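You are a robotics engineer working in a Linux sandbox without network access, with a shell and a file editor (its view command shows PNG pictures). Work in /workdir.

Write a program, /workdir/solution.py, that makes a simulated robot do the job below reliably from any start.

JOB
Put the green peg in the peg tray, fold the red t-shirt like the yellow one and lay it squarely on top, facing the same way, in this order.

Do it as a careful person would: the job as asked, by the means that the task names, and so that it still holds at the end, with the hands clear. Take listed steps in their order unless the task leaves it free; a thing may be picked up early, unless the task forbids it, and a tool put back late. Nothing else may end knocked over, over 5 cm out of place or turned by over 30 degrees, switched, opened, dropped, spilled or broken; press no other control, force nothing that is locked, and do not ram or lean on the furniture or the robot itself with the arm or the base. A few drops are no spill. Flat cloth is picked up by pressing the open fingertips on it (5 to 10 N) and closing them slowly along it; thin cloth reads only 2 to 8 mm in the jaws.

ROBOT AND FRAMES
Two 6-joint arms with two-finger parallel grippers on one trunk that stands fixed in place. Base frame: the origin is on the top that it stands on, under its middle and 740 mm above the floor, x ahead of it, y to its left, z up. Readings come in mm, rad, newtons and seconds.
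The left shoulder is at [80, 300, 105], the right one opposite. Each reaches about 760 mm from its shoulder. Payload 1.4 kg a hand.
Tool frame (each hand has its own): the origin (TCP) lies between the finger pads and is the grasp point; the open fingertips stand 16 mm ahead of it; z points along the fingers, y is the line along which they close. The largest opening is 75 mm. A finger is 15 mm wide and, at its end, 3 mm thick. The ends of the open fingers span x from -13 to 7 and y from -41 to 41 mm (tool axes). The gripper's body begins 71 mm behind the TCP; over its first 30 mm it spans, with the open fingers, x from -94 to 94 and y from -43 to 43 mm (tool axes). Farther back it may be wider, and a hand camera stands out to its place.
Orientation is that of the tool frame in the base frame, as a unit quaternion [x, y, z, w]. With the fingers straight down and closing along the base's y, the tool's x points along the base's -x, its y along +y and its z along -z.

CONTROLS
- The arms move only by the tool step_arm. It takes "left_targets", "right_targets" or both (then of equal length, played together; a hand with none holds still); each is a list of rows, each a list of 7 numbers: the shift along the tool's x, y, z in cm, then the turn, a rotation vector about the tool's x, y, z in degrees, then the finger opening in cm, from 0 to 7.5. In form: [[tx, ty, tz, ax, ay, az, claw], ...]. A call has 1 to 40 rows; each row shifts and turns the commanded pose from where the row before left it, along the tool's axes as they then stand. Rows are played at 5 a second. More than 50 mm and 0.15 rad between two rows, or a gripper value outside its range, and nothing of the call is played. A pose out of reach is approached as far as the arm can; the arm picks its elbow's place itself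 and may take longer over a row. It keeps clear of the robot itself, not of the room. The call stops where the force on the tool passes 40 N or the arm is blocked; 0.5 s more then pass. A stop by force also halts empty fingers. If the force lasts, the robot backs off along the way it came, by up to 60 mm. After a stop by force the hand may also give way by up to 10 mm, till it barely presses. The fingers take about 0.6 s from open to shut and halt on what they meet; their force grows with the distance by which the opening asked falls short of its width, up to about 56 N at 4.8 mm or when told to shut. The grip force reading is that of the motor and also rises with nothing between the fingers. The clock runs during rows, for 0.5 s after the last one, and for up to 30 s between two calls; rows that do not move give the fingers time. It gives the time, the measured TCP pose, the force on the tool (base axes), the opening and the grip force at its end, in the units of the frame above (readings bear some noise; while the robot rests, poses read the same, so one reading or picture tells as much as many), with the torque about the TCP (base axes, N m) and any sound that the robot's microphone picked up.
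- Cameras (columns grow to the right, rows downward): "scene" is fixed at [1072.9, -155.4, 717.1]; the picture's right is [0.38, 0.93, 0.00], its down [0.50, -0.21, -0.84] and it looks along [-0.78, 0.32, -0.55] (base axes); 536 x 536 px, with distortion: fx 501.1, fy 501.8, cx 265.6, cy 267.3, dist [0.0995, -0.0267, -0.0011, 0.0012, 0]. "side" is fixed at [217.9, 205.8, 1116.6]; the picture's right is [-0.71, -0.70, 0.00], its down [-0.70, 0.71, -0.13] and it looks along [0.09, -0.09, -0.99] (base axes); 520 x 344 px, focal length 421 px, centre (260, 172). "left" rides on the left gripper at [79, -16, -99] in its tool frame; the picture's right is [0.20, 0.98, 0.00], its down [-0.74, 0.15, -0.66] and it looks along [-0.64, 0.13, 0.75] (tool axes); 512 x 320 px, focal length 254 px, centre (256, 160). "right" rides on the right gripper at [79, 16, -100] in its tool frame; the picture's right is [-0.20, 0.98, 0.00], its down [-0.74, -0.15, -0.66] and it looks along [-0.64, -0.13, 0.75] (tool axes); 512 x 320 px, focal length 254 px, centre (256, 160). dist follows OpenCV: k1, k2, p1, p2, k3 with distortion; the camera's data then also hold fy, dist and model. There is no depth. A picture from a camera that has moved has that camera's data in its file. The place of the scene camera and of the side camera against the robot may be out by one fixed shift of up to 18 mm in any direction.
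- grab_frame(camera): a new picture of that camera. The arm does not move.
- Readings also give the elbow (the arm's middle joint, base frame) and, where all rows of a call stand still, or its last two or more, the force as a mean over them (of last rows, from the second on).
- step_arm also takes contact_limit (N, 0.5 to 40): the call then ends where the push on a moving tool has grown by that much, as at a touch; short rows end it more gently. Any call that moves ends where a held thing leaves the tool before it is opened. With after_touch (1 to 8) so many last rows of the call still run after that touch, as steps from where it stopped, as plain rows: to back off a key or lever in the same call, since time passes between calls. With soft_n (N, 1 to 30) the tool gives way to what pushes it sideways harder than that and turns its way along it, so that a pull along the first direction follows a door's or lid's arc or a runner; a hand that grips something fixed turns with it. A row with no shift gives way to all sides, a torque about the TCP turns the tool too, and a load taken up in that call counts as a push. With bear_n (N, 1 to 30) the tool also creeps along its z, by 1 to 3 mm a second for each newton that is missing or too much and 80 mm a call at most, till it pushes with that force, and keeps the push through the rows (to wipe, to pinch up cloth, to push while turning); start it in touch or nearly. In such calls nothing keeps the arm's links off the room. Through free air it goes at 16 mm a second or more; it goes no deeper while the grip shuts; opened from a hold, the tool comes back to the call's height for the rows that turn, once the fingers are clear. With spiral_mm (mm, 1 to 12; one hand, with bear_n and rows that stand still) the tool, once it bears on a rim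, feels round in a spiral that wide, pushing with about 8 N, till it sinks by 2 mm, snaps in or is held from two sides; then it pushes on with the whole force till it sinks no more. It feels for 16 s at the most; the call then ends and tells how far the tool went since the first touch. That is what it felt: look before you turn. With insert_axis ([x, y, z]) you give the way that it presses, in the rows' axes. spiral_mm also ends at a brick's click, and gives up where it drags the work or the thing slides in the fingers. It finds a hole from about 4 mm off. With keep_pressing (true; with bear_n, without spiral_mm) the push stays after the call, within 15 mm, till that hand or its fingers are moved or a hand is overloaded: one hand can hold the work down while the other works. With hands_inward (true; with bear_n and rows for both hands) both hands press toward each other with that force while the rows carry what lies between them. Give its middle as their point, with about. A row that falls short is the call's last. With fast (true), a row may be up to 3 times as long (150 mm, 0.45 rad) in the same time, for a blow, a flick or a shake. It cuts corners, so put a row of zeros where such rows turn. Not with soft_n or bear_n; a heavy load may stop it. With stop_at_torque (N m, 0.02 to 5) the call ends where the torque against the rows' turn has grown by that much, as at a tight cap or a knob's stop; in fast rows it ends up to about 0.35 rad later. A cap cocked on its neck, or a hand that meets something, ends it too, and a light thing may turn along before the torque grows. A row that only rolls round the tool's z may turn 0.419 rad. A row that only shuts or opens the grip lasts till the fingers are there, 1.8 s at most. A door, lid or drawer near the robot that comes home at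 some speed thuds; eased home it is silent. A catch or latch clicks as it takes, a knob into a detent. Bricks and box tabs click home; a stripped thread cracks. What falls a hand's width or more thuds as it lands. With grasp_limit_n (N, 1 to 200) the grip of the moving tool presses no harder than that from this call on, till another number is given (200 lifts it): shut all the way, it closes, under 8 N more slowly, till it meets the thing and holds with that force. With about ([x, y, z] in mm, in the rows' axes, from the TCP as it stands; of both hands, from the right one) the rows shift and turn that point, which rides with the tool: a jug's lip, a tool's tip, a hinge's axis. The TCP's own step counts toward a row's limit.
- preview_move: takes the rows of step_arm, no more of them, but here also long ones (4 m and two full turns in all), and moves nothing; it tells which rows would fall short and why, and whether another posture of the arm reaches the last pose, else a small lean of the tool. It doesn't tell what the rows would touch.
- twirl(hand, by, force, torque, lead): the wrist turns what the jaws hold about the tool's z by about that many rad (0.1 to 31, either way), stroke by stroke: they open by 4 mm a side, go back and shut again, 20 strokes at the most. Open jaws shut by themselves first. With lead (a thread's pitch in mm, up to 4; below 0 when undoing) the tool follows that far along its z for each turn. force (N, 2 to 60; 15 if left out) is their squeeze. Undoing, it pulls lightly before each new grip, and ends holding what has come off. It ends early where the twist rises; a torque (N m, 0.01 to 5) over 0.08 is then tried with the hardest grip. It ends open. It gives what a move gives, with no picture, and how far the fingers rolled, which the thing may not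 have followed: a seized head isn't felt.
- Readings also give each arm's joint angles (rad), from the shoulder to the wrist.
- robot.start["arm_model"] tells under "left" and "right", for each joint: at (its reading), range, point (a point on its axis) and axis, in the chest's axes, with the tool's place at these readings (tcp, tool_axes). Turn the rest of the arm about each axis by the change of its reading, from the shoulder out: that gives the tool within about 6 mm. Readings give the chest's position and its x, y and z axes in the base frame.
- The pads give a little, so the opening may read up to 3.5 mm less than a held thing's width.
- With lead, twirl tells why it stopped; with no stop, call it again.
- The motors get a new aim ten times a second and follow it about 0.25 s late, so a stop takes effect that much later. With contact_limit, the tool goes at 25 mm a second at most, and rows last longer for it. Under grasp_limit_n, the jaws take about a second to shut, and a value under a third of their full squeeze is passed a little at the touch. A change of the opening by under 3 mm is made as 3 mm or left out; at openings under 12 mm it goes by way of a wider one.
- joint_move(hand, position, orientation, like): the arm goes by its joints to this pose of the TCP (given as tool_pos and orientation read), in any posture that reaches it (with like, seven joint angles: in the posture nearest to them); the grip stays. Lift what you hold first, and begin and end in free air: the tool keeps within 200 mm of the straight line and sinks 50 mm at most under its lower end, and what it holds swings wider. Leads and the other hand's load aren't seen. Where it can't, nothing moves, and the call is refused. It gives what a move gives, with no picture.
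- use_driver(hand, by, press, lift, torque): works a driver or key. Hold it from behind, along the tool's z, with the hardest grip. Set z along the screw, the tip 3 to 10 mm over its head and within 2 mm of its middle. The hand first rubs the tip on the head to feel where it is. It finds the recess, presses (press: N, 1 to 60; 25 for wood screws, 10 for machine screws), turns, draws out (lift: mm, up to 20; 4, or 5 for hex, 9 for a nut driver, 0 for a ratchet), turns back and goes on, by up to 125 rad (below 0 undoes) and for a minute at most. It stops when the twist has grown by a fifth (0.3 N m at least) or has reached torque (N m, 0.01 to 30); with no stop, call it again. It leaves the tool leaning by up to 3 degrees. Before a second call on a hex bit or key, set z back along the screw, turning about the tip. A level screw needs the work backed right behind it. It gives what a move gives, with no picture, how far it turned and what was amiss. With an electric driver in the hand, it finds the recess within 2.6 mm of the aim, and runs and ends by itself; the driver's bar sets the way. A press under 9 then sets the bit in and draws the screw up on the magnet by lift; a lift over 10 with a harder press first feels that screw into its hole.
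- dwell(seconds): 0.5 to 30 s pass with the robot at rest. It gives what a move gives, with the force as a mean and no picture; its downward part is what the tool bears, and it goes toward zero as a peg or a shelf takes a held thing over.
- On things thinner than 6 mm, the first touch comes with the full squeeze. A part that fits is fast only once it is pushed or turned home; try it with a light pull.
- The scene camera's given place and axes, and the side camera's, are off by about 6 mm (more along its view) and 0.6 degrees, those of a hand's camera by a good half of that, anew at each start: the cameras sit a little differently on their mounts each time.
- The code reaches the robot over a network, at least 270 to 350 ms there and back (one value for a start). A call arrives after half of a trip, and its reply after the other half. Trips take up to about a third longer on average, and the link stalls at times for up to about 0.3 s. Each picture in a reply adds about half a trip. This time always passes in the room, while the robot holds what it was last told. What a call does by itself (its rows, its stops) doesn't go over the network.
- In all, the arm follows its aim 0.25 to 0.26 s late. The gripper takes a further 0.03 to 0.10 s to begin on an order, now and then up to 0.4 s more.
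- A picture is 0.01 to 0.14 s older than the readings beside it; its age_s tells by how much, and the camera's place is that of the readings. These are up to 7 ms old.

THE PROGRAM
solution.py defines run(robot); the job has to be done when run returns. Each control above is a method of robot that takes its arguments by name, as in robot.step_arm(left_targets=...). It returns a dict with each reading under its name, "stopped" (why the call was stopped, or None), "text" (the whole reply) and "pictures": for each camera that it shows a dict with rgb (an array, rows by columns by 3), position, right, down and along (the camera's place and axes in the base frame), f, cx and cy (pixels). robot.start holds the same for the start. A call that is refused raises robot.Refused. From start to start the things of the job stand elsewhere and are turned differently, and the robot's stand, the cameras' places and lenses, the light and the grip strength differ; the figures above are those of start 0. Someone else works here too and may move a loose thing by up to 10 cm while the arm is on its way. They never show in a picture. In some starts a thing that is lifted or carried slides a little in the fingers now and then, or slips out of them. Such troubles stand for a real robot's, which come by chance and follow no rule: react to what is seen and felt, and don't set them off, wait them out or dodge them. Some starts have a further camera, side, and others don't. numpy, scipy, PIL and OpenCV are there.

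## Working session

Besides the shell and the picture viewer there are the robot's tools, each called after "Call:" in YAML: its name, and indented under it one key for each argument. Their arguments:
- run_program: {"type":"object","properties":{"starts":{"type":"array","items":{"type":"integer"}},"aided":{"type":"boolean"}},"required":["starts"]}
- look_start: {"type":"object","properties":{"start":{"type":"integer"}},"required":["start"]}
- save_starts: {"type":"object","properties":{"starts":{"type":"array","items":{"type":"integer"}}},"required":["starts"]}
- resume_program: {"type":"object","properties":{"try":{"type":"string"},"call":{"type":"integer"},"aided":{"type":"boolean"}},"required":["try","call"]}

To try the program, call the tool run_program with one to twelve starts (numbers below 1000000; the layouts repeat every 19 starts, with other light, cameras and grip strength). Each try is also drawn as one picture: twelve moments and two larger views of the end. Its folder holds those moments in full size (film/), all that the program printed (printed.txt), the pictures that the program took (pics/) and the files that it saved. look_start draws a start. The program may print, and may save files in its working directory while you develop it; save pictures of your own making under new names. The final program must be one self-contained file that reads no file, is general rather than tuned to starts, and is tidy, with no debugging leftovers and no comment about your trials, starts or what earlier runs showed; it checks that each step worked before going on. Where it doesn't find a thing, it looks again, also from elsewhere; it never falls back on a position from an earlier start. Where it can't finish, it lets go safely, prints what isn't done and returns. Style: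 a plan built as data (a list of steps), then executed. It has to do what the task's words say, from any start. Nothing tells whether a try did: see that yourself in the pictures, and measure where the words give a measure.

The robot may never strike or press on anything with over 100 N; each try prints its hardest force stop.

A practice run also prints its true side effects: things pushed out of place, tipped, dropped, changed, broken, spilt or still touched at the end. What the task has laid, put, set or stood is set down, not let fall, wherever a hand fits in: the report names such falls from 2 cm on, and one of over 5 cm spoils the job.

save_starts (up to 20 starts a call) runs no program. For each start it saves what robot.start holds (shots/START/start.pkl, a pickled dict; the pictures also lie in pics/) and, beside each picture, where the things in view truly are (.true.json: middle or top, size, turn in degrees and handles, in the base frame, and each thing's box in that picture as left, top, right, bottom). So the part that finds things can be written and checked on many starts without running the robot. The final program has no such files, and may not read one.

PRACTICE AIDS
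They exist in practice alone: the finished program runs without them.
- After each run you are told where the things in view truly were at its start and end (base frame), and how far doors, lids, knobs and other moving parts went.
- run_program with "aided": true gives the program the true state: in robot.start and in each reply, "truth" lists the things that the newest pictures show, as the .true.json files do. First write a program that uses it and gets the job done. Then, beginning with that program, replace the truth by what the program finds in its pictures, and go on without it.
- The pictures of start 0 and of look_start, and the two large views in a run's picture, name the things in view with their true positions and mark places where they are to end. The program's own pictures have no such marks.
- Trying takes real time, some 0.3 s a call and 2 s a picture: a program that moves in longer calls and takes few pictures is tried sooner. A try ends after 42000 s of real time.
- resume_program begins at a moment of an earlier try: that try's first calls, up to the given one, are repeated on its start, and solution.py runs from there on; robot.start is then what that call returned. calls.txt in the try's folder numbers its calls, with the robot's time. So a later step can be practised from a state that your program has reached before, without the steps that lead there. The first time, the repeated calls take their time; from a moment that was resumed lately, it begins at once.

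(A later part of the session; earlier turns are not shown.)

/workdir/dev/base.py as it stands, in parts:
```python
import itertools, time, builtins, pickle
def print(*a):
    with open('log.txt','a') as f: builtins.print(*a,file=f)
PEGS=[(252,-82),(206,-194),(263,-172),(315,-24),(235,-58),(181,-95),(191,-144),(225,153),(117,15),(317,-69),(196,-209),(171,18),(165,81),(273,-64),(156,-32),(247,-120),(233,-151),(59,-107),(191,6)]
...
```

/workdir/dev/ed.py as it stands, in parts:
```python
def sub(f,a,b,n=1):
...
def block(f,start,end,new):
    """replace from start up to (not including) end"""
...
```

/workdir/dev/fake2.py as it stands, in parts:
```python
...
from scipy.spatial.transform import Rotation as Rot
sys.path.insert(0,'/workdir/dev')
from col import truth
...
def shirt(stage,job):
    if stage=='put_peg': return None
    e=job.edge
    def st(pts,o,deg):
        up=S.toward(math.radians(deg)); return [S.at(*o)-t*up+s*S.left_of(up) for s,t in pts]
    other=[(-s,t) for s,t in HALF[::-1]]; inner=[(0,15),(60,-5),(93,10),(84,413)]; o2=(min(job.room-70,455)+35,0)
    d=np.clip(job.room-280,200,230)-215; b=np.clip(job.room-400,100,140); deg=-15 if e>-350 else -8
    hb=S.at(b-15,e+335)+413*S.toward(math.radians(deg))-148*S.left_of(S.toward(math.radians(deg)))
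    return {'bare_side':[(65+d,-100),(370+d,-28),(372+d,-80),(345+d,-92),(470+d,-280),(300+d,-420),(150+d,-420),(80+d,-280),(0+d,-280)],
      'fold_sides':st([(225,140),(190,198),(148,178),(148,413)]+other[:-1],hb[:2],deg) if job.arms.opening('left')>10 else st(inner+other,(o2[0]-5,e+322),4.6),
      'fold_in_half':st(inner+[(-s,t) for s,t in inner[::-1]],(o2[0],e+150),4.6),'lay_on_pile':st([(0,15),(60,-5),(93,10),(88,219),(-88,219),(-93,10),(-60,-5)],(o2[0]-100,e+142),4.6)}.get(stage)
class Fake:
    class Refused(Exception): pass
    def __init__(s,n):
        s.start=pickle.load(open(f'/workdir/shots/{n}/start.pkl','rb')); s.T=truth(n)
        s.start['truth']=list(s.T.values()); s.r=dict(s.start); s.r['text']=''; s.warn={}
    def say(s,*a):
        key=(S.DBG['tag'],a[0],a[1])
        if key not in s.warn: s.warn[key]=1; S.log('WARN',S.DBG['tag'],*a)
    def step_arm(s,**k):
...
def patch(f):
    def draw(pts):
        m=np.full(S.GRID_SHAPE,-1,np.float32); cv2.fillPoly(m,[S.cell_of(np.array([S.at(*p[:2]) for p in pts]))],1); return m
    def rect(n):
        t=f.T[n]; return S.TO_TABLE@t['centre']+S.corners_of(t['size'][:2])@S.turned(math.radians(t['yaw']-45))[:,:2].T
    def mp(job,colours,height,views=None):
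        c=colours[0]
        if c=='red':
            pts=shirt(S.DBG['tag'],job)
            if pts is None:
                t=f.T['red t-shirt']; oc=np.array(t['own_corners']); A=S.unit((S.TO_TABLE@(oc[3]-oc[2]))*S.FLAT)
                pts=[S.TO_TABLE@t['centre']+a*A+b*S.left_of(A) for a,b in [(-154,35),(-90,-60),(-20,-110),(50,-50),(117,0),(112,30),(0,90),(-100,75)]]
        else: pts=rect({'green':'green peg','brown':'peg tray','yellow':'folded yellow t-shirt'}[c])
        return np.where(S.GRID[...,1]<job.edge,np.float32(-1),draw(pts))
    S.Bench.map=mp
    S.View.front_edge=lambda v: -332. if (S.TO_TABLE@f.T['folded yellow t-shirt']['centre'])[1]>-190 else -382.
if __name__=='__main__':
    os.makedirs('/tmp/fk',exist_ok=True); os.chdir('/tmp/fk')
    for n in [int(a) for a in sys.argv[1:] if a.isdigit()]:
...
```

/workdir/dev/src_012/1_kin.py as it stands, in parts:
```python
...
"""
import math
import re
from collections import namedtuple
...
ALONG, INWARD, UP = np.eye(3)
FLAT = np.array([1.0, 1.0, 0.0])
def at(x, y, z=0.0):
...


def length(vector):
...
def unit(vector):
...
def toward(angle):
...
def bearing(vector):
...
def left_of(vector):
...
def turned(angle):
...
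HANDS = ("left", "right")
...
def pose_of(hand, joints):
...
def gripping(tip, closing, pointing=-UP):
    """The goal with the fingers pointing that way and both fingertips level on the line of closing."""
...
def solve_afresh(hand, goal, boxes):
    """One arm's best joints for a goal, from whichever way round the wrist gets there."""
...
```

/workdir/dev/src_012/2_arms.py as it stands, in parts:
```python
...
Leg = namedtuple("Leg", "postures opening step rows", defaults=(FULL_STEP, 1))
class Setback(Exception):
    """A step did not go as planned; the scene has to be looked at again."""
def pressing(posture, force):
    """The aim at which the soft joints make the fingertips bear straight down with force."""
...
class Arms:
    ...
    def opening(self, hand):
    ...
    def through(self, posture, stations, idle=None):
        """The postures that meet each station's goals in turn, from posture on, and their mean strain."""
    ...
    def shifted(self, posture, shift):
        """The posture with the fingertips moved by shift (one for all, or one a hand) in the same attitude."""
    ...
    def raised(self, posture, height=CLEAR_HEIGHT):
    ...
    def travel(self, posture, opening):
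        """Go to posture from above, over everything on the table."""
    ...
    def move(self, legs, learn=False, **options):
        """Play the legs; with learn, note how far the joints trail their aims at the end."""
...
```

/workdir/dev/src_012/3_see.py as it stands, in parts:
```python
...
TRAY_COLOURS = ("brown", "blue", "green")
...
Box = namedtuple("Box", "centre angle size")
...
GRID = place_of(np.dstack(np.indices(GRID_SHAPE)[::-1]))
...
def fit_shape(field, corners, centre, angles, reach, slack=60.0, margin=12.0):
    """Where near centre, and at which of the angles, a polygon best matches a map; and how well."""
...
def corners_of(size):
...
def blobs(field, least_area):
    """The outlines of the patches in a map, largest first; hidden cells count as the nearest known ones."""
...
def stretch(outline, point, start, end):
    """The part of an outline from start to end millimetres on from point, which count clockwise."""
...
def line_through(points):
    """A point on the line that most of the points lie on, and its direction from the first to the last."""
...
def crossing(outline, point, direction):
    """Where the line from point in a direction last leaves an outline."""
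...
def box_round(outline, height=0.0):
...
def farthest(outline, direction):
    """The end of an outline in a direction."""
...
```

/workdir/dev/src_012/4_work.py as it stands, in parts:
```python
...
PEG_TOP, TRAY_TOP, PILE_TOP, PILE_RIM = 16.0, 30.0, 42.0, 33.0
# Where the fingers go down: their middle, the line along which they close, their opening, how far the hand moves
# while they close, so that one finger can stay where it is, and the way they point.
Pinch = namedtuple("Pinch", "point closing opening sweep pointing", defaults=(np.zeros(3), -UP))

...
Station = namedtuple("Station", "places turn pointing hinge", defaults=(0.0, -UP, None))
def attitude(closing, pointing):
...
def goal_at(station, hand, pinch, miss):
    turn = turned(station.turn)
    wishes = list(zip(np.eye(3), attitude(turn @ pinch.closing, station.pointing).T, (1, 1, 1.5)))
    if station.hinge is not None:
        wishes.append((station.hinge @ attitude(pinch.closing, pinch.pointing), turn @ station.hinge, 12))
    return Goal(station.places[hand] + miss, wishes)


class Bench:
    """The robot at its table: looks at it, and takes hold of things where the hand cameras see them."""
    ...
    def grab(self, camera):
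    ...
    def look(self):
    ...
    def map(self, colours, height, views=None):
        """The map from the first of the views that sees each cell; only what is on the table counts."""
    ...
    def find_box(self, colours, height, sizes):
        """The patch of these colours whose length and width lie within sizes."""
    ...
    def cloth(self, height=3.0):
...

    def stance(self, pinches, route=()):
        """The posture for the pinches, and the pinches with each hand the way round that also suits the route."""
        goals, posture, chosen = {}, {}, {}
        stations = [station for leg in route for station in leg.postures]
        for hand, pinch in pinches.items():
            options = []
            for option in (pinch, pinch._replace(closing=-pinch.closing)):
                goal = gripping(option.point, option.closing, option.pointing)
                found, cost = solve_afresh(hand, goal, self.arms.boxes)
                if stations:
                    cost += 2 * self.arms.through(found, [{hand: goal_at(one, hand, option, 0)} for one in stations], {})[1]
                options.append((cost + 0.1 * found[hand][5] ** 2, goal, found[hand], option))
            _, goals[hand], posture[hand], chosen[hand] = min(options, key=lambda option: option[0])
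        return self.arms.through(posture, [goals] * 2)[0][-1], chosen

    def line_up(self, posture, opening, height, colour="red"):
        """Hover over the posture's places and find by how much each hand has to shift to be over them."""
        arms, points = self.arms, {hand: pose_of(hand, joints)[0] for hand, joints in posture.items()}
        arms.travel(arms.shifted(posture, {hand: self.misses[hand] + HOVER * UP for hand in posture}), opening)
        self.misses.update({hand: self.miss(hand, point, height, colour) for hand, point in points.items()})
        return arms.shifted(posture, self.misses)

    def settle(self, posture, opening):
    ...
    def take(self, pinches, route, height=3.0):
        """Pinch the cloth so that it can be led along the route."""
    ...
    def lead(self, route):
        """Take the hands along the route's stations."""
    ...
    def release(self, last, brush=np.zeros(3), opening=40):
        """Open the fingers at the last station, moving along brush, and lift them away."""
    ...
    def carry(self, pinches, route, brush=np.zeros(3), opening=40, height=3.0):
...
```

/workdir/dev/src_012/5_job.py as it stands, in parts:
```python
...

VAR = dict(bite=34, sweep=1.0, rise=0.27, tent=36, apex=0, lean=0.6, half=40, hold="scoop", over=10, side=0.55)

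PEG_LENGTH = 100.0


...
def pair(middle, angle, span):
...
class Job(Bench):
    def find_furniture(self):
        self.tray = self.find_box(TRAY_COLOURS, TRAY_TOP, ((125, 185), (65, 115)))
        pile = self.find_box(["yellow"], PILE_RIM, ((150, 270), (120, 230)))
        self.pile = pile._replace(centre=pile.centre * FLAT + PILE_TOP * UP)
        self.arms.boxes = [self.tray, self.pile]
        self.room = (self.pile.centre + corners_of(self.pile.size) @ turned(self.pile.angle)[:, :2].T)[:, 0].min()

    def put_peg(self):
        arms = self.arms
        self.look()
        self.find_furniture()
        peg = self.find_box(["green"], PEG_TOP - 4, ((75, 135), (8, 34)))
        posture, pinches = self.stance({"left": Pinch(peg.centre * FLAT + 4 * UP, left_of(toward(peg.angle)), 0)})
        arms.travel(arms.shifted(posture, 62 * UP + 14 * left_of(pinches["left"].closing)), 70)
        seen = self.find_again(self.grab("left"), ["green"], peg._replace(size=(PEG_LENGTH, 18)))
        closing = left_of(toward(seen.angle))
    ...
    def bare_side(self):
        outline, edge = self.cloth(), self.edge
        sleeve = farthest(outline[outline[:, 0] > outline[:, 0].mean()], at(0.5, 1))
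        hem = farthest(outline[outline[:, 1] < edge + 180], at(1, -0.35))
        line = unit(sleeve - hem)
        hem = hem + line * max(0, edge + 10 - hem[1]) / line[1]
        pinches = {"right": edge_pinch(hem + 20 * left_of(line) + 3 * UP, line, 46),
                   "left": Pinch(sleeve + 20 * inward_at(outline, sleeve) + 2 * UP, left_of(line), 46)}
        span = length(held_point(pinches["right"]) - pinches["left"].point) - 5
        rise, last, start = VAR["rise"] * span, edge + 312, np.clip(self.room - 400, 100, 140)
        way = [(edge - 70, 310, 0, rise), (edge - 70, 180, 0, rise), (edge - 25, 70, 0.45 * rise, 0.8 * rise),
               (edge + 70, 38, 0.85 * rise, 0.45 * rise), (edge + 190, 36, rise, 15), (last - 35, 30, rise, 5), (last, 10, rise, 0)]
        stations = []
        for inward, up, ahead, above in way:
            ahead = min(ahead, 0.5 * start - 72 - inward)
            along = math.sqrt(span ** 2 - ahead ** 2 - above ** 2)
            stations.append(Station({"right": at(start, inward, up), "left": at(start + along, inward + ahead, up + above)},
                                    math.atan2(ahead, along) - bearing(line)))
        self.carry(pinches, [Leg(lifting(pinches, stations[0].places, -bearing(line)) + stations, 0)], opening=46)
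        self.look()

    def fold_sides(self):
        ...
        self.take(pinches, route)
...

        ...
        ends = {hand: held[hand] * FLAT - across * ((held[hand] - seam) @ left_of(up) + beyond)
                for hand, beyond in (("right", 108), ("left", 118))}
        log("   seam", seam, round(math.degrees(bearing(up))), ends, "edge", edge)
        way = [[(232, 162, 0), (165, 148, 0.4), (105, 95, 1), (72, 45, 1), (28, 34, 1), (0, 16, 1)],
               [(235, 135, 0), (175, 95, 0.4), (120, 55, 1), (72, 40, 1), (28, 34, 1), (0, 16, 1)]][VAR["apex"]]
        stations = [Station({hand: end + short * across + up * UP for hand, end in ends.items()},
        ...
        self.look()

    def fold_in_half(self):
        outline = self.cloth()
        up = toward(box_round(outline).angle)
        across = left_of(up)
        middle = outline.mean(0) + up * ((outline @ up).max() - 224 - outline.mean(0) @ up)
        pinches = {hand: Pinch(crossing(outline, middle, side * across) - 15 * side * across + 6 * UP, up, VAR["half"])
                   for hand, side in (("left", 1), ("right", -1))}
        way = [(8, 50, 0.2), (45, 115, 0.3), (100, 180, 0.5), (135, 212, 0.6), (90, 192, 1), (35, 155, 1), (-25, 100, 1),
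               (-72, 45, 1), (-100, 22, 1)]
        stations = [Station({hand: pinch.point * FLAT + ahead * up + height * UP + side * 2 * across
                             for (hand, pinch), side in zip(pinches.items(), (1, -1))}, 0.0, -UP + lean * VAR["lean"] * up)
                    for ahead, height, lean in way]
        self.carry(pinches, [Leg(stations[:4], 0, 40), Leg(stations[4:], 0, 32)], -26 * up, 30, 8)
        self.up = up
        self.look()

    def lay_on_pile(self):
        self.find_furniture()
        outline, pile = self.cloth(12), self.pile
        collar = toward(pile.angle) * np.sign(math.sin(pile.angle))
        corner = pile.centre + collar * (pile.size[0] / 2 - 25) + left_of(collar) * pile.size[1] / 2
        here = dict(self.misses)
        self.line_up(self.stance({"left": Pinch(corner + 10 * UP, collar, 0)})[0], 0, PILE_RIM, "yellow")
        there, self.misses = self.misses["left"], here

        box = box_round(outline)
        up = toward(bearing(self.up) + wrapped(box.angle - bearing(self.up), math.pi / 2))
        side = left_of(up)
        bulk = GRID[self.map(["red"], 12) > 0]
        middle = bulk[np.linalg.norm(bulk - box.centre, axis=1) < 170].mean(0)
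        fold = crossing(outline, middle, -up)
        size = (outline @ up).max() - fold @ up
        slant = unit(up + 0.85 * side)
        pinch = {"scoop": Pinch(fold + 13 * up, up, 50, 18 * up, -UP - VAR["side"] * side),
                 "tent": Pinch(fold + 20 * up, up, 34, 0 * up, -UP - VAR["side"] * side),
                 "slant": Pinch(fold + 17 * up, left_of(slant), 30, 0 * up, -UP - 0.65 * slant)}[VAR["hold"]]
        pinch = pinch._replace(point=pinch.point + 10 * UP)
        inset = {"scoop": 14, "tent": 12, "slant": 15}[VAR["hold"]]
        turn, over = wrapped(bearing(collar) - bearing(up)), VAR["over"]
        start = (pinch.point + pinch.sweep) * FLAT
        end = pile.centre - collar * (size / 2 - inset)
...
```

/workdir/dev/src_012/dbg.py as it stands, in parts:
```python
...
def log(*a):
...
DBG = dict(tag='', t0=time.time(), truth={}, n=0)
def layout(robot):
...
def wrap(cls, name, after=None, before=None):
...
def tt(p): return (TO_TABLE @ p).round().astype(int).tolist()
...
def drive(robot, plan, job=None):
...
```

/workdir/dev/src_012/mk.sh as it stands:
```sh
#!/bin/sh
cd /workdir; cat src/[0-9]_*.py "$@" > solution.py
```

```bash
cd /workdir; cp -r src dev/src_013; cat > /tmp/p1.py <<'E'
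import sys; sys.path.insert(0,'/workdir/dev')
from ed import sub, block
sub('1_kin.py','import math\n','import itertools\nimport math\n')
sub('4_work.py','''# while they close, so that one finger can stay where it is, and the way they point.
Pinch = namedtuple("Pinch", "point closing opening sweep pointing", defaults=(np.zeros(3), -UP))''',
'''# while they close, so that one finger can stay where it is, the way they should point, and the tool axes found for it.
Pinch = namedtuple("Pinch", "point closing opening sweep pointing axes", defaults=(np.zeros(3), -UP, None))''')
sub('4_work.py','wishes.append((station.hinge @ attitude(pinch.closing, pinch.pointing), turn @ station.hinge, 12))','wishes.append((station.hinge @ pinch.axes, turn @ station.hinge, 3))')
block('4_work.py','    def stance(','    def line_up(','''    def stance(self, pinches, route=()):
        """The posture for the pinches, and the pinches with the hands the way round that also suits the route."""
        arms, options, best = self.arms, [], None
        for hand, pinch in pinches.items():
            goals = [gripping(pinch.point, side * pinch.closing, pinch.pointing) for side in (1, -1)]
            options.append([(hand, goal, solve_afresh(hand, goal, arms.boxes)[0][hand]) for goal in goals])
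        stations = [station for leg in route for station in leg.postures][1::2]
        for choice in itertools.product(*options):
            goals = {hand: goal for hand, goal, _ in choice}
            posture = arms.through({hand: joints for hand, _, joints in choice}, [goals])[0][0]
            (posture,), cost = arms.through(posture, [goals])
            chosen = {hand: pinch._replace(closing=goals[hand].wishes[0][1], axes=pose_of(hand, posture[hand])[1])
                      for hand, pinch in pinches.items()}
            cost += 0.1 * sum(joints[5] ** 2 for joints in posture.values())
            if stations and (best is None or cost < best[0]):
                cost += 2 * arms.through(posture, [{hand: goal_at(one, hand, pinch, 0) for hand, pinch in chosen.items()}
                                                   for one in stations])[1]
            if best is None or cost < best[0]:
                best = cost, posture, chosen
        return best[1:]

''')
block('5_job.py','VAR = dict','PEG_LENGTH','VAR = dict(bite=34, sweep=1.0, rise=0.2, tent=36, lean=0.6, strip=0, inset=22, half=42, side=46, back="push", apex=135, force=5)\n\n')
sub('5_job.py','PEG_LENGTH = 100.0\n','PEG_LENGTH, PILE_SIZE = 100.0, (226.0, 186.0)\n')
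block('5_job.py','    def find_furniture','    def put_peg','''    def find_pile(self, colours=("yellow",), height=PILE_RIM):
        """The pile, with its angle toward the collar."""
        field = self.map(colours, height)
        field[GRID[..., 1] > -20] = np.minimum(field[GRID[..., 1] > -20], 0)
        outlines = blobs(field, 6000)
        if not outlines:
            raise Setback("the pile is not in view")
        guess = Box(outlines[0].mean(0), math.pi / 2, PILE_SIZE)
        for step, reach in ((4, 70), (1, 8)):
            centre, angle, score = fit_shape(field, corners_of(PILE_SIZE), guess.centre,
                                             guess.angle + np.radians(step * np.arange(-7, 8)), reach, 200)
            guess = Box(centre * FLAT + PILE_TOP * UP, angle, PILE_SIZE)
        self.pile = guess
        self.arms.boxes = [self.tray, self.pile]
        self.room = (self.pile.centre + corners_of(self.pile.size) @ turned(self.pile.angle)[:, :2].T)[:, 0].min()

    def find_furniture(self):
        self.tray = self.find_box(TRAY_COLOURS, TRAY_TOP, ((125, 185), (65, 115)))
        self.find_pile()
        self.home = self.pile

''')
sub('5_job.py','rise, last, start = VAR["rise"] * span, edge + 312,','rise, last, start = VAR["rise"] * span, edge + 312 if VAR["strip"] else min(edge + 305, -45),')
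sub('5_job.py','''        way = [[(232, 162, 0), (165, 148, 0.4), (105, 95, 1), (72, 45, 1), (28, 34, 1), (0, 16, 1)],
               [(235, 135, 0), (175, 95, 0.4), (120, 55, 1), (72, 40, 1), (28, 34, 1), (0, 16, 1)]][VAR["apex"]]''','''        way = [(232, 162, 0), (165, 148, 0.4), (105, 95, 1), (72, 45, 1), (28, 34, 1), (0, 16, 1)]''')
sub('5_job.py','(("right", 108), ("left", 118))','(("right", 116), ("left", 121))')
block('5_job.py','    def fold_in_half',None,'''    def fold_in_half(self):
        outline, edge = self.cloth(), self.edge
        if VAR["strip"]:
            up = toward(box_round(outline).angle)
            middle = outline.mean(0) + up * ((outline @ up).max() - 216 - outline.mean(0) @ up)
        else:
            corner = farthest(outline, at(-1, -0.8))
            along_seam = line_through(stretch(outline, corner, -40, -190))[1]
            hem, along_hem = line_through(stretch(outline, corner, 40, 190))
            up = unit(along_seam - left_of(along_hem))
            middle = hem + 201 * up
        across = left_of(up)
        points = {hand: crossing(outline, middle, side * across) - VAR["inset"] * side * across for hand, side in (("left", 1), ("right", -1))}
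        points["right"] += across * max(0, edge + 26 - points["right"][1])
        pinches = {hand: Pinch(point + (6 if VAR["strip"] else 3) * UP, up, VAR["half"]) for hand, point in points.items()}
        span, start = length(points["left"] - points["right"]) + 2, sum(points.values()) / 2
        end = at(100, min(-112 - span / 2, edge + 165))
        top = end + 210 * ALONG
        stations = [Station(pair((1 - part) * start + part * top + height * UP, bearing(across) - part * bearing(up), span),
                            -part * bearing(up), hinge=across) for part, height in ((0, 50), (0.05, 120), (0.3, 200), (0.7, 250), (1, 245))]
        way = [(215, 212, 0.4), (185, 190, 0.8), (135, 152, 1), (75, 100, 1), (28, 45, 1), (0, 20, 1)]
        laying = [Station(pair(end + ahead * ALONG + height * UP, math.pi / 2, span), -bearing(up), -UP + lean * VAR["lean"] * ALONG, across)
                  for ahead, height, lean in way]
        self.carry(pinches, [Leg(stations, 0, 40), Leg(laying, 0, 32)], -26 * ALONG, 30, 8 if VAR["strip"] else 3)
        self.look()

    def stroke(self, start, end, opening, force=0.0, pointing=-UP):
        """Slide the left fingertips from start to end, pressing down with force."""
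        arms, way = self.arms, unit(end - start)
        posture, pinches = self.stance({"left": Pinch(start, left_of(way), opening, pointing=pointing)})
        goals = [{"left": gripping(start + part * (end - start), pinches["left"].closing, pointing)} for part in np.linspace(0, 1, 6)]
        postures = arms.through(posture, goals)[0]
        aims = [pressing(one, force) for one in postures]
        arms.travel(arms.shifted(posture, 50 * UP), opening)
        arms.move([Leg([arms.shifted(posture, 12 * UP)], opening, 16), Leg([posture, aims[0]], opening, 9), Leg(aims[1:], opening, 22),
                   Leg([arms.shifted(postures[-1], 25 * UP - 8 * way * (force == 0))], opening, 16),
                   Leg([arms.raised(postures[-1], 130)], opening)])

    def fetch_pile(self):
        pile = self.pile
        goal = at(np.clip(np.percentile(self.cloth()[:, 0], 97) + 112, 395, 430), self.edge + 160, PILE_TOP)
        way = unit(goal - pile.centre)
        self.stroke(pile.centre + 55 * way, goal + 70 * way, 60, 3)
        self.look()
        self.find_pile()

    def lay_on_pile(self):
        outline, pile, strip = self.cloth(8), self.pile, VAR["strip"]
        middle = outline.mean(0)
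        fold, side = line_through(stretch(outline, crossing(outline, middle, -ALONG), *((-50, 50) if strip else (-80, 80))))
        up = -left_of(side)
        if strip:
            points = {hand: crossing(outline, fold + ahead * up, side) - 22 * side for hand, ahead in (("right", 24), ("left", 168))}
        else:
            corner = crossing(outline, fold + 20 * up, -side) - 20 * up
            points = {hand: corner + 238 * side + ahead * up for hand, ahead in (("right", 20), ("left", 172))}
        line, span = unit(points["left"] - points["right"]), length(points["left"] - points["right"])
        pinches = {hand: Pinch(point + (10 if strip else 4) * UP, left_of(line), VAR["side"]) for hand, point in points.items()}
        collar = toward(pile.angle)
        across, turn = -left_of(collar), pile.angle - bearing(line)
        centre = pile.centre + collar * (span / 2 + 22 - 109)

        def station(beyond, height, lean=0.0):
            return Station(pair(centre + beyond * across + height * UP, pile.angle, span + 2), turn, -UP + lean * VAR["lean"] * across, line)

        if strip:
            laying = [(-60, 250), (10, 200), (65, 165), (92, 145)], [(55, 128, 0.6), (10, 90, 1), (-30, 48, 1), (-62, 26, 1)]
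        else:
            laying = ([(-110, 330), (-60, 290), (15, 218), (70, 205), (VAR["apex"] - 13, 178), (VAR["apex"], 155)],
                      [(89, 150, 0.4), (29, 95, 1), (-4, 50, 1), (-48, 40, 1), (-76, 24, 1)])
        inward, outward = ([station(*one) for one in part] for part in laying)
        start, top = sum(points.values()) / 2, sum(inward[0].places.values()) / 2
        lift = [Station(pair((1 - part) * start + part * top * FLAT - back * side + rise * top[2] * UP, bearing(line) + swing * turn, span + 2), swing * turn, hinge=line)
                for part, back, rise, swing in ((0, 5, 0.15, 0), (0, 25, 0.4, 0), (0.1, 60, 0.7, 0.05), (0.4, 50, 0.95, 0.35), (0.7, 25, 1, 0.7))]
        route = [Leg(lift + inward[:1], 0, 40), Leg(inward[1:], 0, 30), Leg(outward, 0, 28)]

        posture, self.pinches = self.stance(pinches, route)
        here = dict(self.misses)
        self.misses = {hand: np.zeros(3) for hand in HANDS}
        ending = self.arms.through(posture, [{hand: goal_at(one, hand, pinch, 0) for hand, pinch in self.pinches.items()}
                                             for leg in route for one in leg.postures])[0][-1]
        self.line_up(self.arms.shifted(ending, -12 * UP), 0, PILE_RIM, "yellow")
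        there, self.misses = self.misses, here
        self.take(pinches, route, 12 if strip else 6)
        self.lead([Leg(lift[:3], 0, 40)])
        self.misses = there
        self.lead([Leg(lift[3:] + inward[:1], 0, 40)])
        self.grab("scene")
        self.lead(route[1:2])
        self.grab("scene")
        self.grab("side")
        self.lead(route[2:])
        self.grab("scene")
        self.release(outward[-1], -26 * across, 32)
        self.look()

    def return_pile(self):
        for _ in range(3):
            pile, rest = self.pile, (self.home.centre - self.pile.centre) * FLAT
            if length(rest) < 18:
                break
            way = unit(rest)
            self.arms.boxes = [self.tray, pile._replace(centre=pile.centre + 35 * UP)]
            if VAR["back"] == "press":
                self.arms.boxes = [self.tray]
                self.stroke(pile.centre + 50 * way + 14 * UP, pile.centre + rest + 65 * way + 14 * UP, 60, VAR["force"])
            else:
                self.arms.boxes = [self.tray]
                start = pile.centre * FLAT - 125 * way + 10 * UP
                self.stroke(start, start + (min(length(rest), 200) + 35) * way, 72, 0, -UP + 0.5 * way)
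            self.look()
            self.find_pile(("yellow", "red", "blue"), 40)


PLAN = [Job.put_peg, Job.open_heap, Job.bare_side, Job.fold_in_half, Job.fetch_pile, Job.lay_on_pile, Job.return_pile]
''')
E
python3 /tmp/p1.py
cat > dev/r14.py <<'E'
ORDER=[0,1,2,4,5,7,8,9,12,13,15,16]
wrap(Job,'find_pile',lambda s,r,*a: log('   pile',s.pile.centre,round(math.degrees(s.pile.angle)),'true',[(tt(DBG['truth'][n]['centre']),DBG['truth'][n]['yaw']+45) for n in ('folded yellow t-shirt','folded blue t-shirt') if n in DBG['truth']]))
def run(robot):
    n=layout(robot); k=ORDER.index(n) if n in ORDER else n
    plan=list(PLAN)
    VAR.update(back=('push','press')[k//2%2], apex=(135,155)[k%2], side=(46,56)[k//4%2])
    if k%3==2:
        VAR.update(strip=1, inset=(30,45)[k//3%2], half=44, side=56); plan.insert(3,Job.fold_sides)
    DBG['scene']=('fold_in_half','lay_on_pile','return_pile')
    log('VARIANT',n,VAR); drive(robot,plan)
E
python3 - <<'E'
import sys; sys.path.insert(0,'/workdir/dev')
from ed import sub, block
f='/workdir/dev/fake2.py'
block(f,"    return {'bare_side'","class Fake",'''    B=st([(225,140),(190,198),(148,178),(148,413)]+other[:-1],hb[:2]+S.at(0,0 if S.VAR['strip'] else min(305,-45-e)-312)[:2],deg)
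    vs=min(-112-(175-2*S.VAR['inset'])/2,e+165); vo=min(-112-126,e+165)
    U=st([(0,15),(60,-5),(93,10),(88,214),(-88,214),(-93,10),(-60,-5)],(300,vs),0) if S.VAR['strip'] else st([(0,15),(60,-5),(148,35),(190,20),(200,120),(148,178),(148,214),(-148,214),(-148,178),(-200,120),(-190,20),(-148,35),(-60,-5)],(300,vo),0)
    return {'bare_side':[(65+d,-100),(370+d,-28),(372+d,-80),(345+d,-92),(470+d,-280),(300+d,-420),(150+d,-420),(80+d,-280),(0+d,-280)],
      'fold_sides':B if job.arms.opening('left')>10 else st(inner+other,(o2[0]-5,e+322),4.6),
      'fold_in_half':st(inner+[(-s,t) for s,t in inner[::-1]],(o2[0],e+150),4.6) if S.VAR['strip'] else B,'fetch_pile':U,'lay_on_pile':U}.get(stage)
''')
sub(f,"        else: pts=rect(","        elif c=='yellow' and hasattr(f,'pile'): pts=f.pile+S.corners_of((189,229))@S.turned(0.05)[:,:2].T\n        else: pts=rect(")
sub(f,"    S.Bench.map=mp\n","""    S.Bench.map=mp
    def moved(job,r,start,end,*a,**k): f.pile=job.pile.centre+(end-start)-S.unit(end-start)*(15 if a[1] else 35)
    S.wrap(S.Job,'stroke',moved)
""")
E
src/mk.sh src/dbg.py dev/r14.py; python3 dev/fake2.py 0 1 2 4 5
```

```text
start 0 cpu 5.6 clock 180.7
   pile [ 634. -222.   42.] 91 true [([635, -222, 31], 91.0), ([632, -223, 10], 88.0)]
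   pile [ 634. -222.   42.] 91 true [([635, -222, 31], 91.0), ([632, -223, 10], 88.0)]
   STANCE bare_side right [ 453.7 -262.     3. ] tilt 39 off 2 slant -0.1
   hinge off/tilt [(0, 0), (23, 27), (18, 22), (8, 24), (0, 30)]
   hinge off/tilt [(0, 0), (24, 26), (15, 24), (8, 24), (2, 30)]
   hinge off/tilt [(0, 0), (0, 0), (12, 17), (22, 28), (22, 27)]
   hinge off/tilt [(14, 24), (12, 26), (10, 27), (3, 25), (0, 30), (3, 21)]
   hinge off/tilt [(4, 18)]
   hinge off/tilt [(5, 17)]
   hinge off/tilt [(2, 17), (7, 12)]
   pile [ 416. -222.   42.] 94 true [([635, -222, 31], 91.0), ([632, -223, 10], 88.0)]
   hinge off/tilt [(2, 16), (1, 39), (53, 42), (34, 23), (22, 18), (26, 18), (6, 84), (15, 87)]
   hinge off/tilt [(2, 23), (2, 42), (20, 55), (17, 54), (3, 24), (4, 23), (1, 33), (1, 35)]
   hinge off/tilt [(3, 14), (12, 41), (42, 45), (22, 23), (9, 18), (12, 15), (25, 23), (35, 21)]
   hinge off/tilt [(4, 21), (4, 43), (31, 48), (12, 48), (3, 24), (6, 22), (6, 35), (6, 34)]
   hinge off/tilt [(0, 23), (1, 24), (6, 30), (6, 43), (7, 49), (19, 56), (11, 47), (1, 28), (5, 28), (3, 24), (4, 21), (6, 21), (2, 29), (1, 34), (1, 35), (1, 36)]
   hinge off/tilt [(2, 16), (1, 39), (53, 42), (34, 23), (22, 18), (26, 18), (6, 84), (15, 87)]
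   hinge off/tilt [(2, 23), (2, 42), (20, 55), (17, 54), (3, 24), (4, 23), (1, 33), (1, 35)]
   hinge off/tilt [(3, 14), (12, 41), (42, 45), (22, 23), (9, 18), (12, 15), (25, 23), (35, 21)]
   hinge off/tilt [(4, 21), (4, 43), (31, 48), (12, 48), (3, 24), (6, 22), (6, 35), (6, 34)]
WARN lay_on_pile CLOSE 52 -32 row,ballL,ballR [6, 3, 3] of 18 [array([ 315.4, -141.2,  108.6]), array([ 235.7, -220.1,  117.7])]
   hinge off/tilt [(0, 23), (1, 24), (6, 30)]
   hinge off/tilt [(6, 43), (7, 49), (19, 56)]
   hinge off/tilt [(11, 47), (1, 28), (5, 28), (3, 24), (4, 21)]
   hinge off/tilt [(6, 21), (2, 29), (1, 34), (1, 35), (1, 36)]
   hinge off/tilt [(1, 36)]
   hinge off/tilt [(1, 36)]
   hinge off/tilt [(1, 36), (6, 35)]
   pile [ 616. -222.   42.] 94 true [([635, -222, 31], 91.0), ([632, -223, 10], 88.0)]
   pile [ 634. -222.   42.] 94 true [([635, -222, 31], 91.0), ([632, -223, 10], 88.0)]
start 1 cpu 5.4 clock 174.9
   pile [ 592. -218.   42.] 86 true [([592, -218, 31], 86.0), ([593, -221, 10], 83.0)]
   STANCE put_peg left [   8. -282.    4.] tilt 6 off 14 slant 0.9
   pile [ 592. -218.   42.] 86 true [([592, -218, 31], 86.0), ([593, -221, 10], 83.0)]
   STANCE bare_side right [ 433.9 -261.6    3. ] tilt 34 off 1 slant -0.1
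   hinge off/tilt [(0, 0), (25, 25), (15, 24), (8, 24), (0, 30)]
   hinge off/tilt [(0, 0), (24, 26), (18, 21), (8, 24), (1, 30)]
   hinge off/tilt [(0, 0), (0, 0), (13, 16), (23, 27), (22, 26)]
   hinge off/tilt [(15, 20), (12, 24), (8, 24), (5, 28), (1, 30), (3, 20)]
   hinge off/tilt [(4, 17)]
   hinge off/tilt [(4, 15)]
   hinge off/tilt [(2, 17), (7, 12)]
   pile [ 416. -222.   42.] 94 true [([592, -218, 31], 86.0), ([593, -221, 10], 83.0)]
   hinge off/tilt [(2, 16), (1, 39), (53, 42), (34, 23), (21, 18), (26, 18), (7, 84), (14, 87)]
   hinge off/tilt [(2, 23), (2, 42), (20, 55), (17, 54), (3, 25), (5, 23), (1, 34), (1, 35)]
   hinge off/tilt [(3, 14), (12, 41), (42, 45), (22, 23), (7, 18), (13, 18), (15, 67), (13, 86)]
   hinge off/tilt [(4, 21), (4, 43), (31, 48), (12, 48), (3, 25), (6, 22), (6, 35), (6, 34)]
   hinge off/tilt [(0, 23), (1, 24), (6, 30), (6, 43), (7, 49), (19, 56), (11, 47), (1, 28), (5, 28), (2, 25), (3, 22), (6, 22), (2, 30), (1, 34), (1, 35), (1, 36)]
   hinge off/tilt [(2, 16), (1, 39), (53, 42), (34, 23), (21, 18), (26, 18), (7, 84), (14, 87)]
   hinge off/tilt [(2, 23), (2, 42), (20, 55), (17, 54), (3, 25), (5, 23), (1, 34), (1, 35)]
   hinge off/tilt [(3, 14), (12, 41), (42, 45), (22, 23), (7, 18), (13, 18), (15, 67), (13, 86)]
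   hinge off/tilt [(4, 21), (4, 43), (31, 48), (12, 48), (3, 25), (6, 22), (6, 35), (6, 34)]
WARN lay_on_pile CLOSE 51 -32 row,ballL,ballR [6, 3, 3] of 18 [array([ 319.3, -143. ,  110.2]), array([ 236.8, -219.9,  117.7])]
   hinge off/tilt [(0, 23), (1, 24), (6, 30)]
   hinge off/tilt [(6, 43), (7, 49), (19, 56)]
   hinge off/tilt [(11, 47), (1, 28), (5, 28), (2, 25), (3, 22)]
   hinge off/tilt [(6, 22), (2, 30), (1, 34), (1, 35), (1, 36)]
   hinge off/tilt [(1, 36)]
   hinge off/tilt [(1, 36)]
   hinge off/tilt [(1, 36), (6, 35)]
   pile [ 592. -218.   42.] 94 true [([592, -218, 31], 86.0), ([593, -221, 10], 83.0)]
start 2 cpu 5.9 clock 203.5
   pile [ 716. -220.   42.] 94 true [([717, -221, 31], 95.0), ([711, -220, 10], 92.0)]
   pile [ 716. -220.   42.] 94 true [([717, -221, 31], 95.0), ([711, -220, 10], 92.0)]
   STANCE bare_side right [ 453.7 -262.     3. ] tilt 39 off 2 slant -0.1
   seam [ 227.2 -229.2    0. ] 4 {'right': array([ 113.5, -354.1,    0. ]), 'left': array([ 477.7, -331.6,    0. ])} edge -382.0
   hinge off/tilt [(5, 29), (6, 27), (5, 27), (4, 35), (3, 36)]
   hinge off/tilt [(2, 41), (2, 37), (4, 32), (3, 38), (3, 39)]
   STANCE fold_in_half left [ 274.6 -190.5    6. ] tilt 32 off 0 slant -0.1
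   hinge off/tilt [(4, 31), (6, 30), (7, 27), (8, 24), (9, 24)]
   hinge off/tilt [(6, 27), (4, 32), (4, 35), (3, 36), (4, 36), (4, 34)]
   hinge off/tilt [(5, 31)]
   hinge off/tilt [(8, 27)]
   hinge off/tilt [(7, 29), (9, 30)]
   STANCE fetch_pile left [ 661.  -220.4   42. ] tilt 36 off 2 slant 1.6
   pile [ 416. -222.   42.] 94 true [([717, -221, 31], 95.0), ([711, -220, 10], 92.0)]
   hinge off/tilt [(1, 20), (1, 28), (43, 30), (25, 22), (26, 22), (5, 85)]
   hinge off/tilt [(1, 25), (29, 32), (5, 34), (5, 21), (5, 22), (2, 31)]
   hinge off/tilt [(3, 17), (5, 26), (43, 29), (25, 22), (28, 22), (5, 85)]
   hinge off/tilt [(3, 18), (20, 30), (10, 35), (2, 20), (3, 21), (5, 34)]
   hinge off/tilt [(1, 25), (1, 25), (3, 28), (5, 35), (5, 33), (7, 34), (2, 25), (5, 21), (6, 20), (7, 21), (2, 33), (1, 35), (1, 36)]
   hinge off/tilt [(1, 20), (1, 28), (43, 30), (25, 22), (26, 22), (5, 85)]
   hinge off/tilt [(1, 25), (29, 32), (5, 34), (5, 21), (5, 22), (2, 31)]
   hinge off/tilt [(3, 17), (5, 26), (43, 29), (25, 22), (28, 22), (5, 85)]
   hinge off/tilt [(3, 18), (20, 30), (10, 35), (2, 20), (3, 21), (5, 34)]
WARN lay_on_pile CLOSE 63 -31 row,ballL,ballR [6, 3, 3] of 18 [array([ 323.8, -153.7,  107.3]), array([ 248. , -220.9,  118.3])]
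   hinge off/tilt [(1, 25), (1, 25), (3, 28)]
   hinge off/tilt [(5, 35), (5, 33), (7, 34)]
   hinge off/tilt [(2, 25), (5, 21), (6, 20)]
   hinge off/tilt [(7, 21), (2, 33), (1, 35), (1, 36)]
   hinge off/tilt [(1, 36)]
   hinge off/tilt [(1, 36)]
   hinge off/tilt [(1, 36), (7, 36)]
   pile [ 716. -220.   42.] 94 true [([717, -221, 31], 95.0), ([711, -220, 10], 92.0)]
start 4 cpu 4.8 clock 165.4
   pile [ 692. -178.   42.] 91 true [([692, -177, 31], 91.0), ([689, -179, 10], 88.0)]
   pile [ 692. -178.   42.] 91 true [([692, -177, 31], 91.0), ([689, -179, 10], 88.0)]
   STANCE bare_side right [ 453.8 -261.9    3. ] tilt 39 off 2 slant -0.1
WARN bare_side OWN left [340.4  -4.5  12. ]
   hinge off/tilt [(1, 6), (16, 28), (12, 24), (4, 30), (0, 31)]
   hinge off/tilt [(1, 7), (15, 26), (7, 20), (2, 30), (0, 31)]
   hinge off/tilt [(0, 6), (1, 6), (7, 15), (16, 26), (16, 26)]
   hinge off/tilt [(11, 22), (6, 22), (3, 27), (0, 31), (0, 31), (3, 18)]
   hinge off/tilt [(5, 14)]
   hinge off/tilt [(6, 12)]
   hinge off/tilt [(4, 17), (4, 17)]
   pile [ 416. -172.   42.] 94 true [([692, -177, 31], 91.0), ([689, -179, 10], 88.0)]
   hinge off/tilt [(2, 16), (7, 41), (50, 44), (28, 43), (14, 18), (18, 17), (30, 20), (28, 35)]
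   hinge off/tilt [(3, 23), (14, 43), (21, 55), (1, 27), (4, 23), (5, 22), (1, 34), (1, 36)]
   hinge off/tilt [(6, 10), (3, 40), (41, 44), (22, 44), (0, 17), (5, 15), (9, 26), (13, 39)]
   hinge off/tilt [(0, 24), (1, 24), (7, 30), (3, 43), (9, 49), (21, 54), (17, 53), (1, 27), (2, 25), (4, 23), (5, 20), (6, 22), (2, 31), (1, 35), (1, 37), (0, 37)]
   hinge off/tilt [(2, 16), (7, 41), (50, 44), (28, 43), (14, 18), (18, 17), (30, 20), (28, 35)]
   hinge off/tilt [(3, 23), (14, 43), (21, 55), (1, 27), (4, 23), (5, 22), (1, 34), (1, 36)]
   hinge off/tilt [(6, 10), (3, 40), (41, 44), (22, 44), (0, 17), (5, 15), (9, 26), (13, 39)]
WARN lay_on_pile CLOSE 52 -32 row,ballL,ballR [6, 3, 3] of 18 [array([317.4, -91.9, 109.1]), array([ 235.3, -171.8,  117.2])]
   hinge off/tilt [(0, 24), (1, 24), (7, 30)]
   hinge off/tilt [(3, 43), (9, 49), (21, 54)]
   hinge off/tilt [(17, 53), (1, 27), (2, 25), (4, 23), (5, 20)]
   hinge off/tilt [(6, 22), (2, 31), (1, 35), (1, 37), (0, 37)]
   hinge off/tilt [(0, 38)]
   hinge off/tilt [(0, 38)]
   hinge off/tilt [(0, 38), (6, 35)]
   pile [ 692. -178.   42.] 94 true [([692, -177, 31], 91.0), ([689, -179, 10], 88.0)]
start 5 cpu 4.7 clock 168.4
   pile [ 602. -164.   42.] 97 true [([601, -164, 31], 97.0), ([594, -164, 10], 95.0)]
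   pile [ 602. -164.   42.] 97 true [([601, -164, 31], 97.0), ([594, -164, 10], 95.0)]
   STANCE bare_side right [ 437.8 -261.8    3. ] tilt 35 off 1 slant -0.1
WARN bare_side OWN left [299.5 -18.5  13.6]
   hinge off/tilt [(2, 5), (17, 26), (15, 24), (3, 27), (0, 31)]
   hinge off/tilt [(1, 7), (16, 26), (7, 23), (1, 28), (0, 31)]
   hinge off/tilt [(0, 6), (1, 6), (8, 15), (16, 24), (16, 25)]
   hinge off/tilt [(11, 21), (6, 21), (3, 27), (0, 31), (0, 31), (3, 18)]
   hinge off/tilt [(5, 14)]
   hinge off/tilt [(6, 12)]
   hinge off/tilt [(4, 17), (4, 17)]
   pile [ 416. -172.   42.] 94 true [([601, -164, 31], 97.0), ([594, -164, 10], 95.0)]
   hinge off/tilt [(2, 16), (7, 41), (50, 44), (28, 43), (15, 18), (18, 17), (30, 20), (28, 35)]
   hinge off/tilt [(3, 23), (14, 43), (21, 55), (1, 27), (4, 22), (6, 22), (2, 32), (1, 35)]
   hinge off/tilt [(6, 10), (3, 40), (41, 44), (22, 44), (2, 17), (5, 15), (9, 27), (13, 39)]
   hinge off/tilt [(0, 24), (1, 24), (7, 30), (3, 43), (9, 49), (21, 54), (17, 53), (1, 27), (2, 25), (4, 22), (5, 20), (6, 20), (2, 31), (1, 35), (1, 36), (0, 37)]
   hinge off/tilt [(2, 16), (7, 41), (50, 44), (28, 43), (15, 18), (18, 17), (30, 20), (28, 35)]
   hinge off/tilt [(3, 23), (14, 43), (21, 55), (1, 27), (4, 22), (6, 22), (2, 32), (1, 35)]
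   hinge off/tilt [(6, 10), (3, 40), (41, 44), (22, 44), (2, 17), (5, 15), (9, 27), (13, 39)]
WARN lay_on_pile CLOSE 52 -31 row,ballL,ballR [6, 3, 3] of 18 [array([316.4, -90.1, 107.1]), array([ 234.1, -171.7,  117. ])]
   hinge off/tilt [(0, 24), (1, 24), (7, 30)]
   hinge off/tilt [(3, 43), (9, 49), (21, 54)]
   hinge off/tilt [(17, 53), (1, 27), (2, 25), (4, 22), (5, 20)]
   hinge off/tilt [(6, 20), (2, 31), (1, 35), (1, 36), (0, 37)]
   hinge off/tilt [(0, 38)]
   hinge off/tilt [(0, 38)]
   hinge off/tilt [(0, 38), (6, 35)]
   pile [ 602. -164.   42.] 94 true [([601, -164, 31], 97.0), ([594, -164, 10], 95.0)]
```

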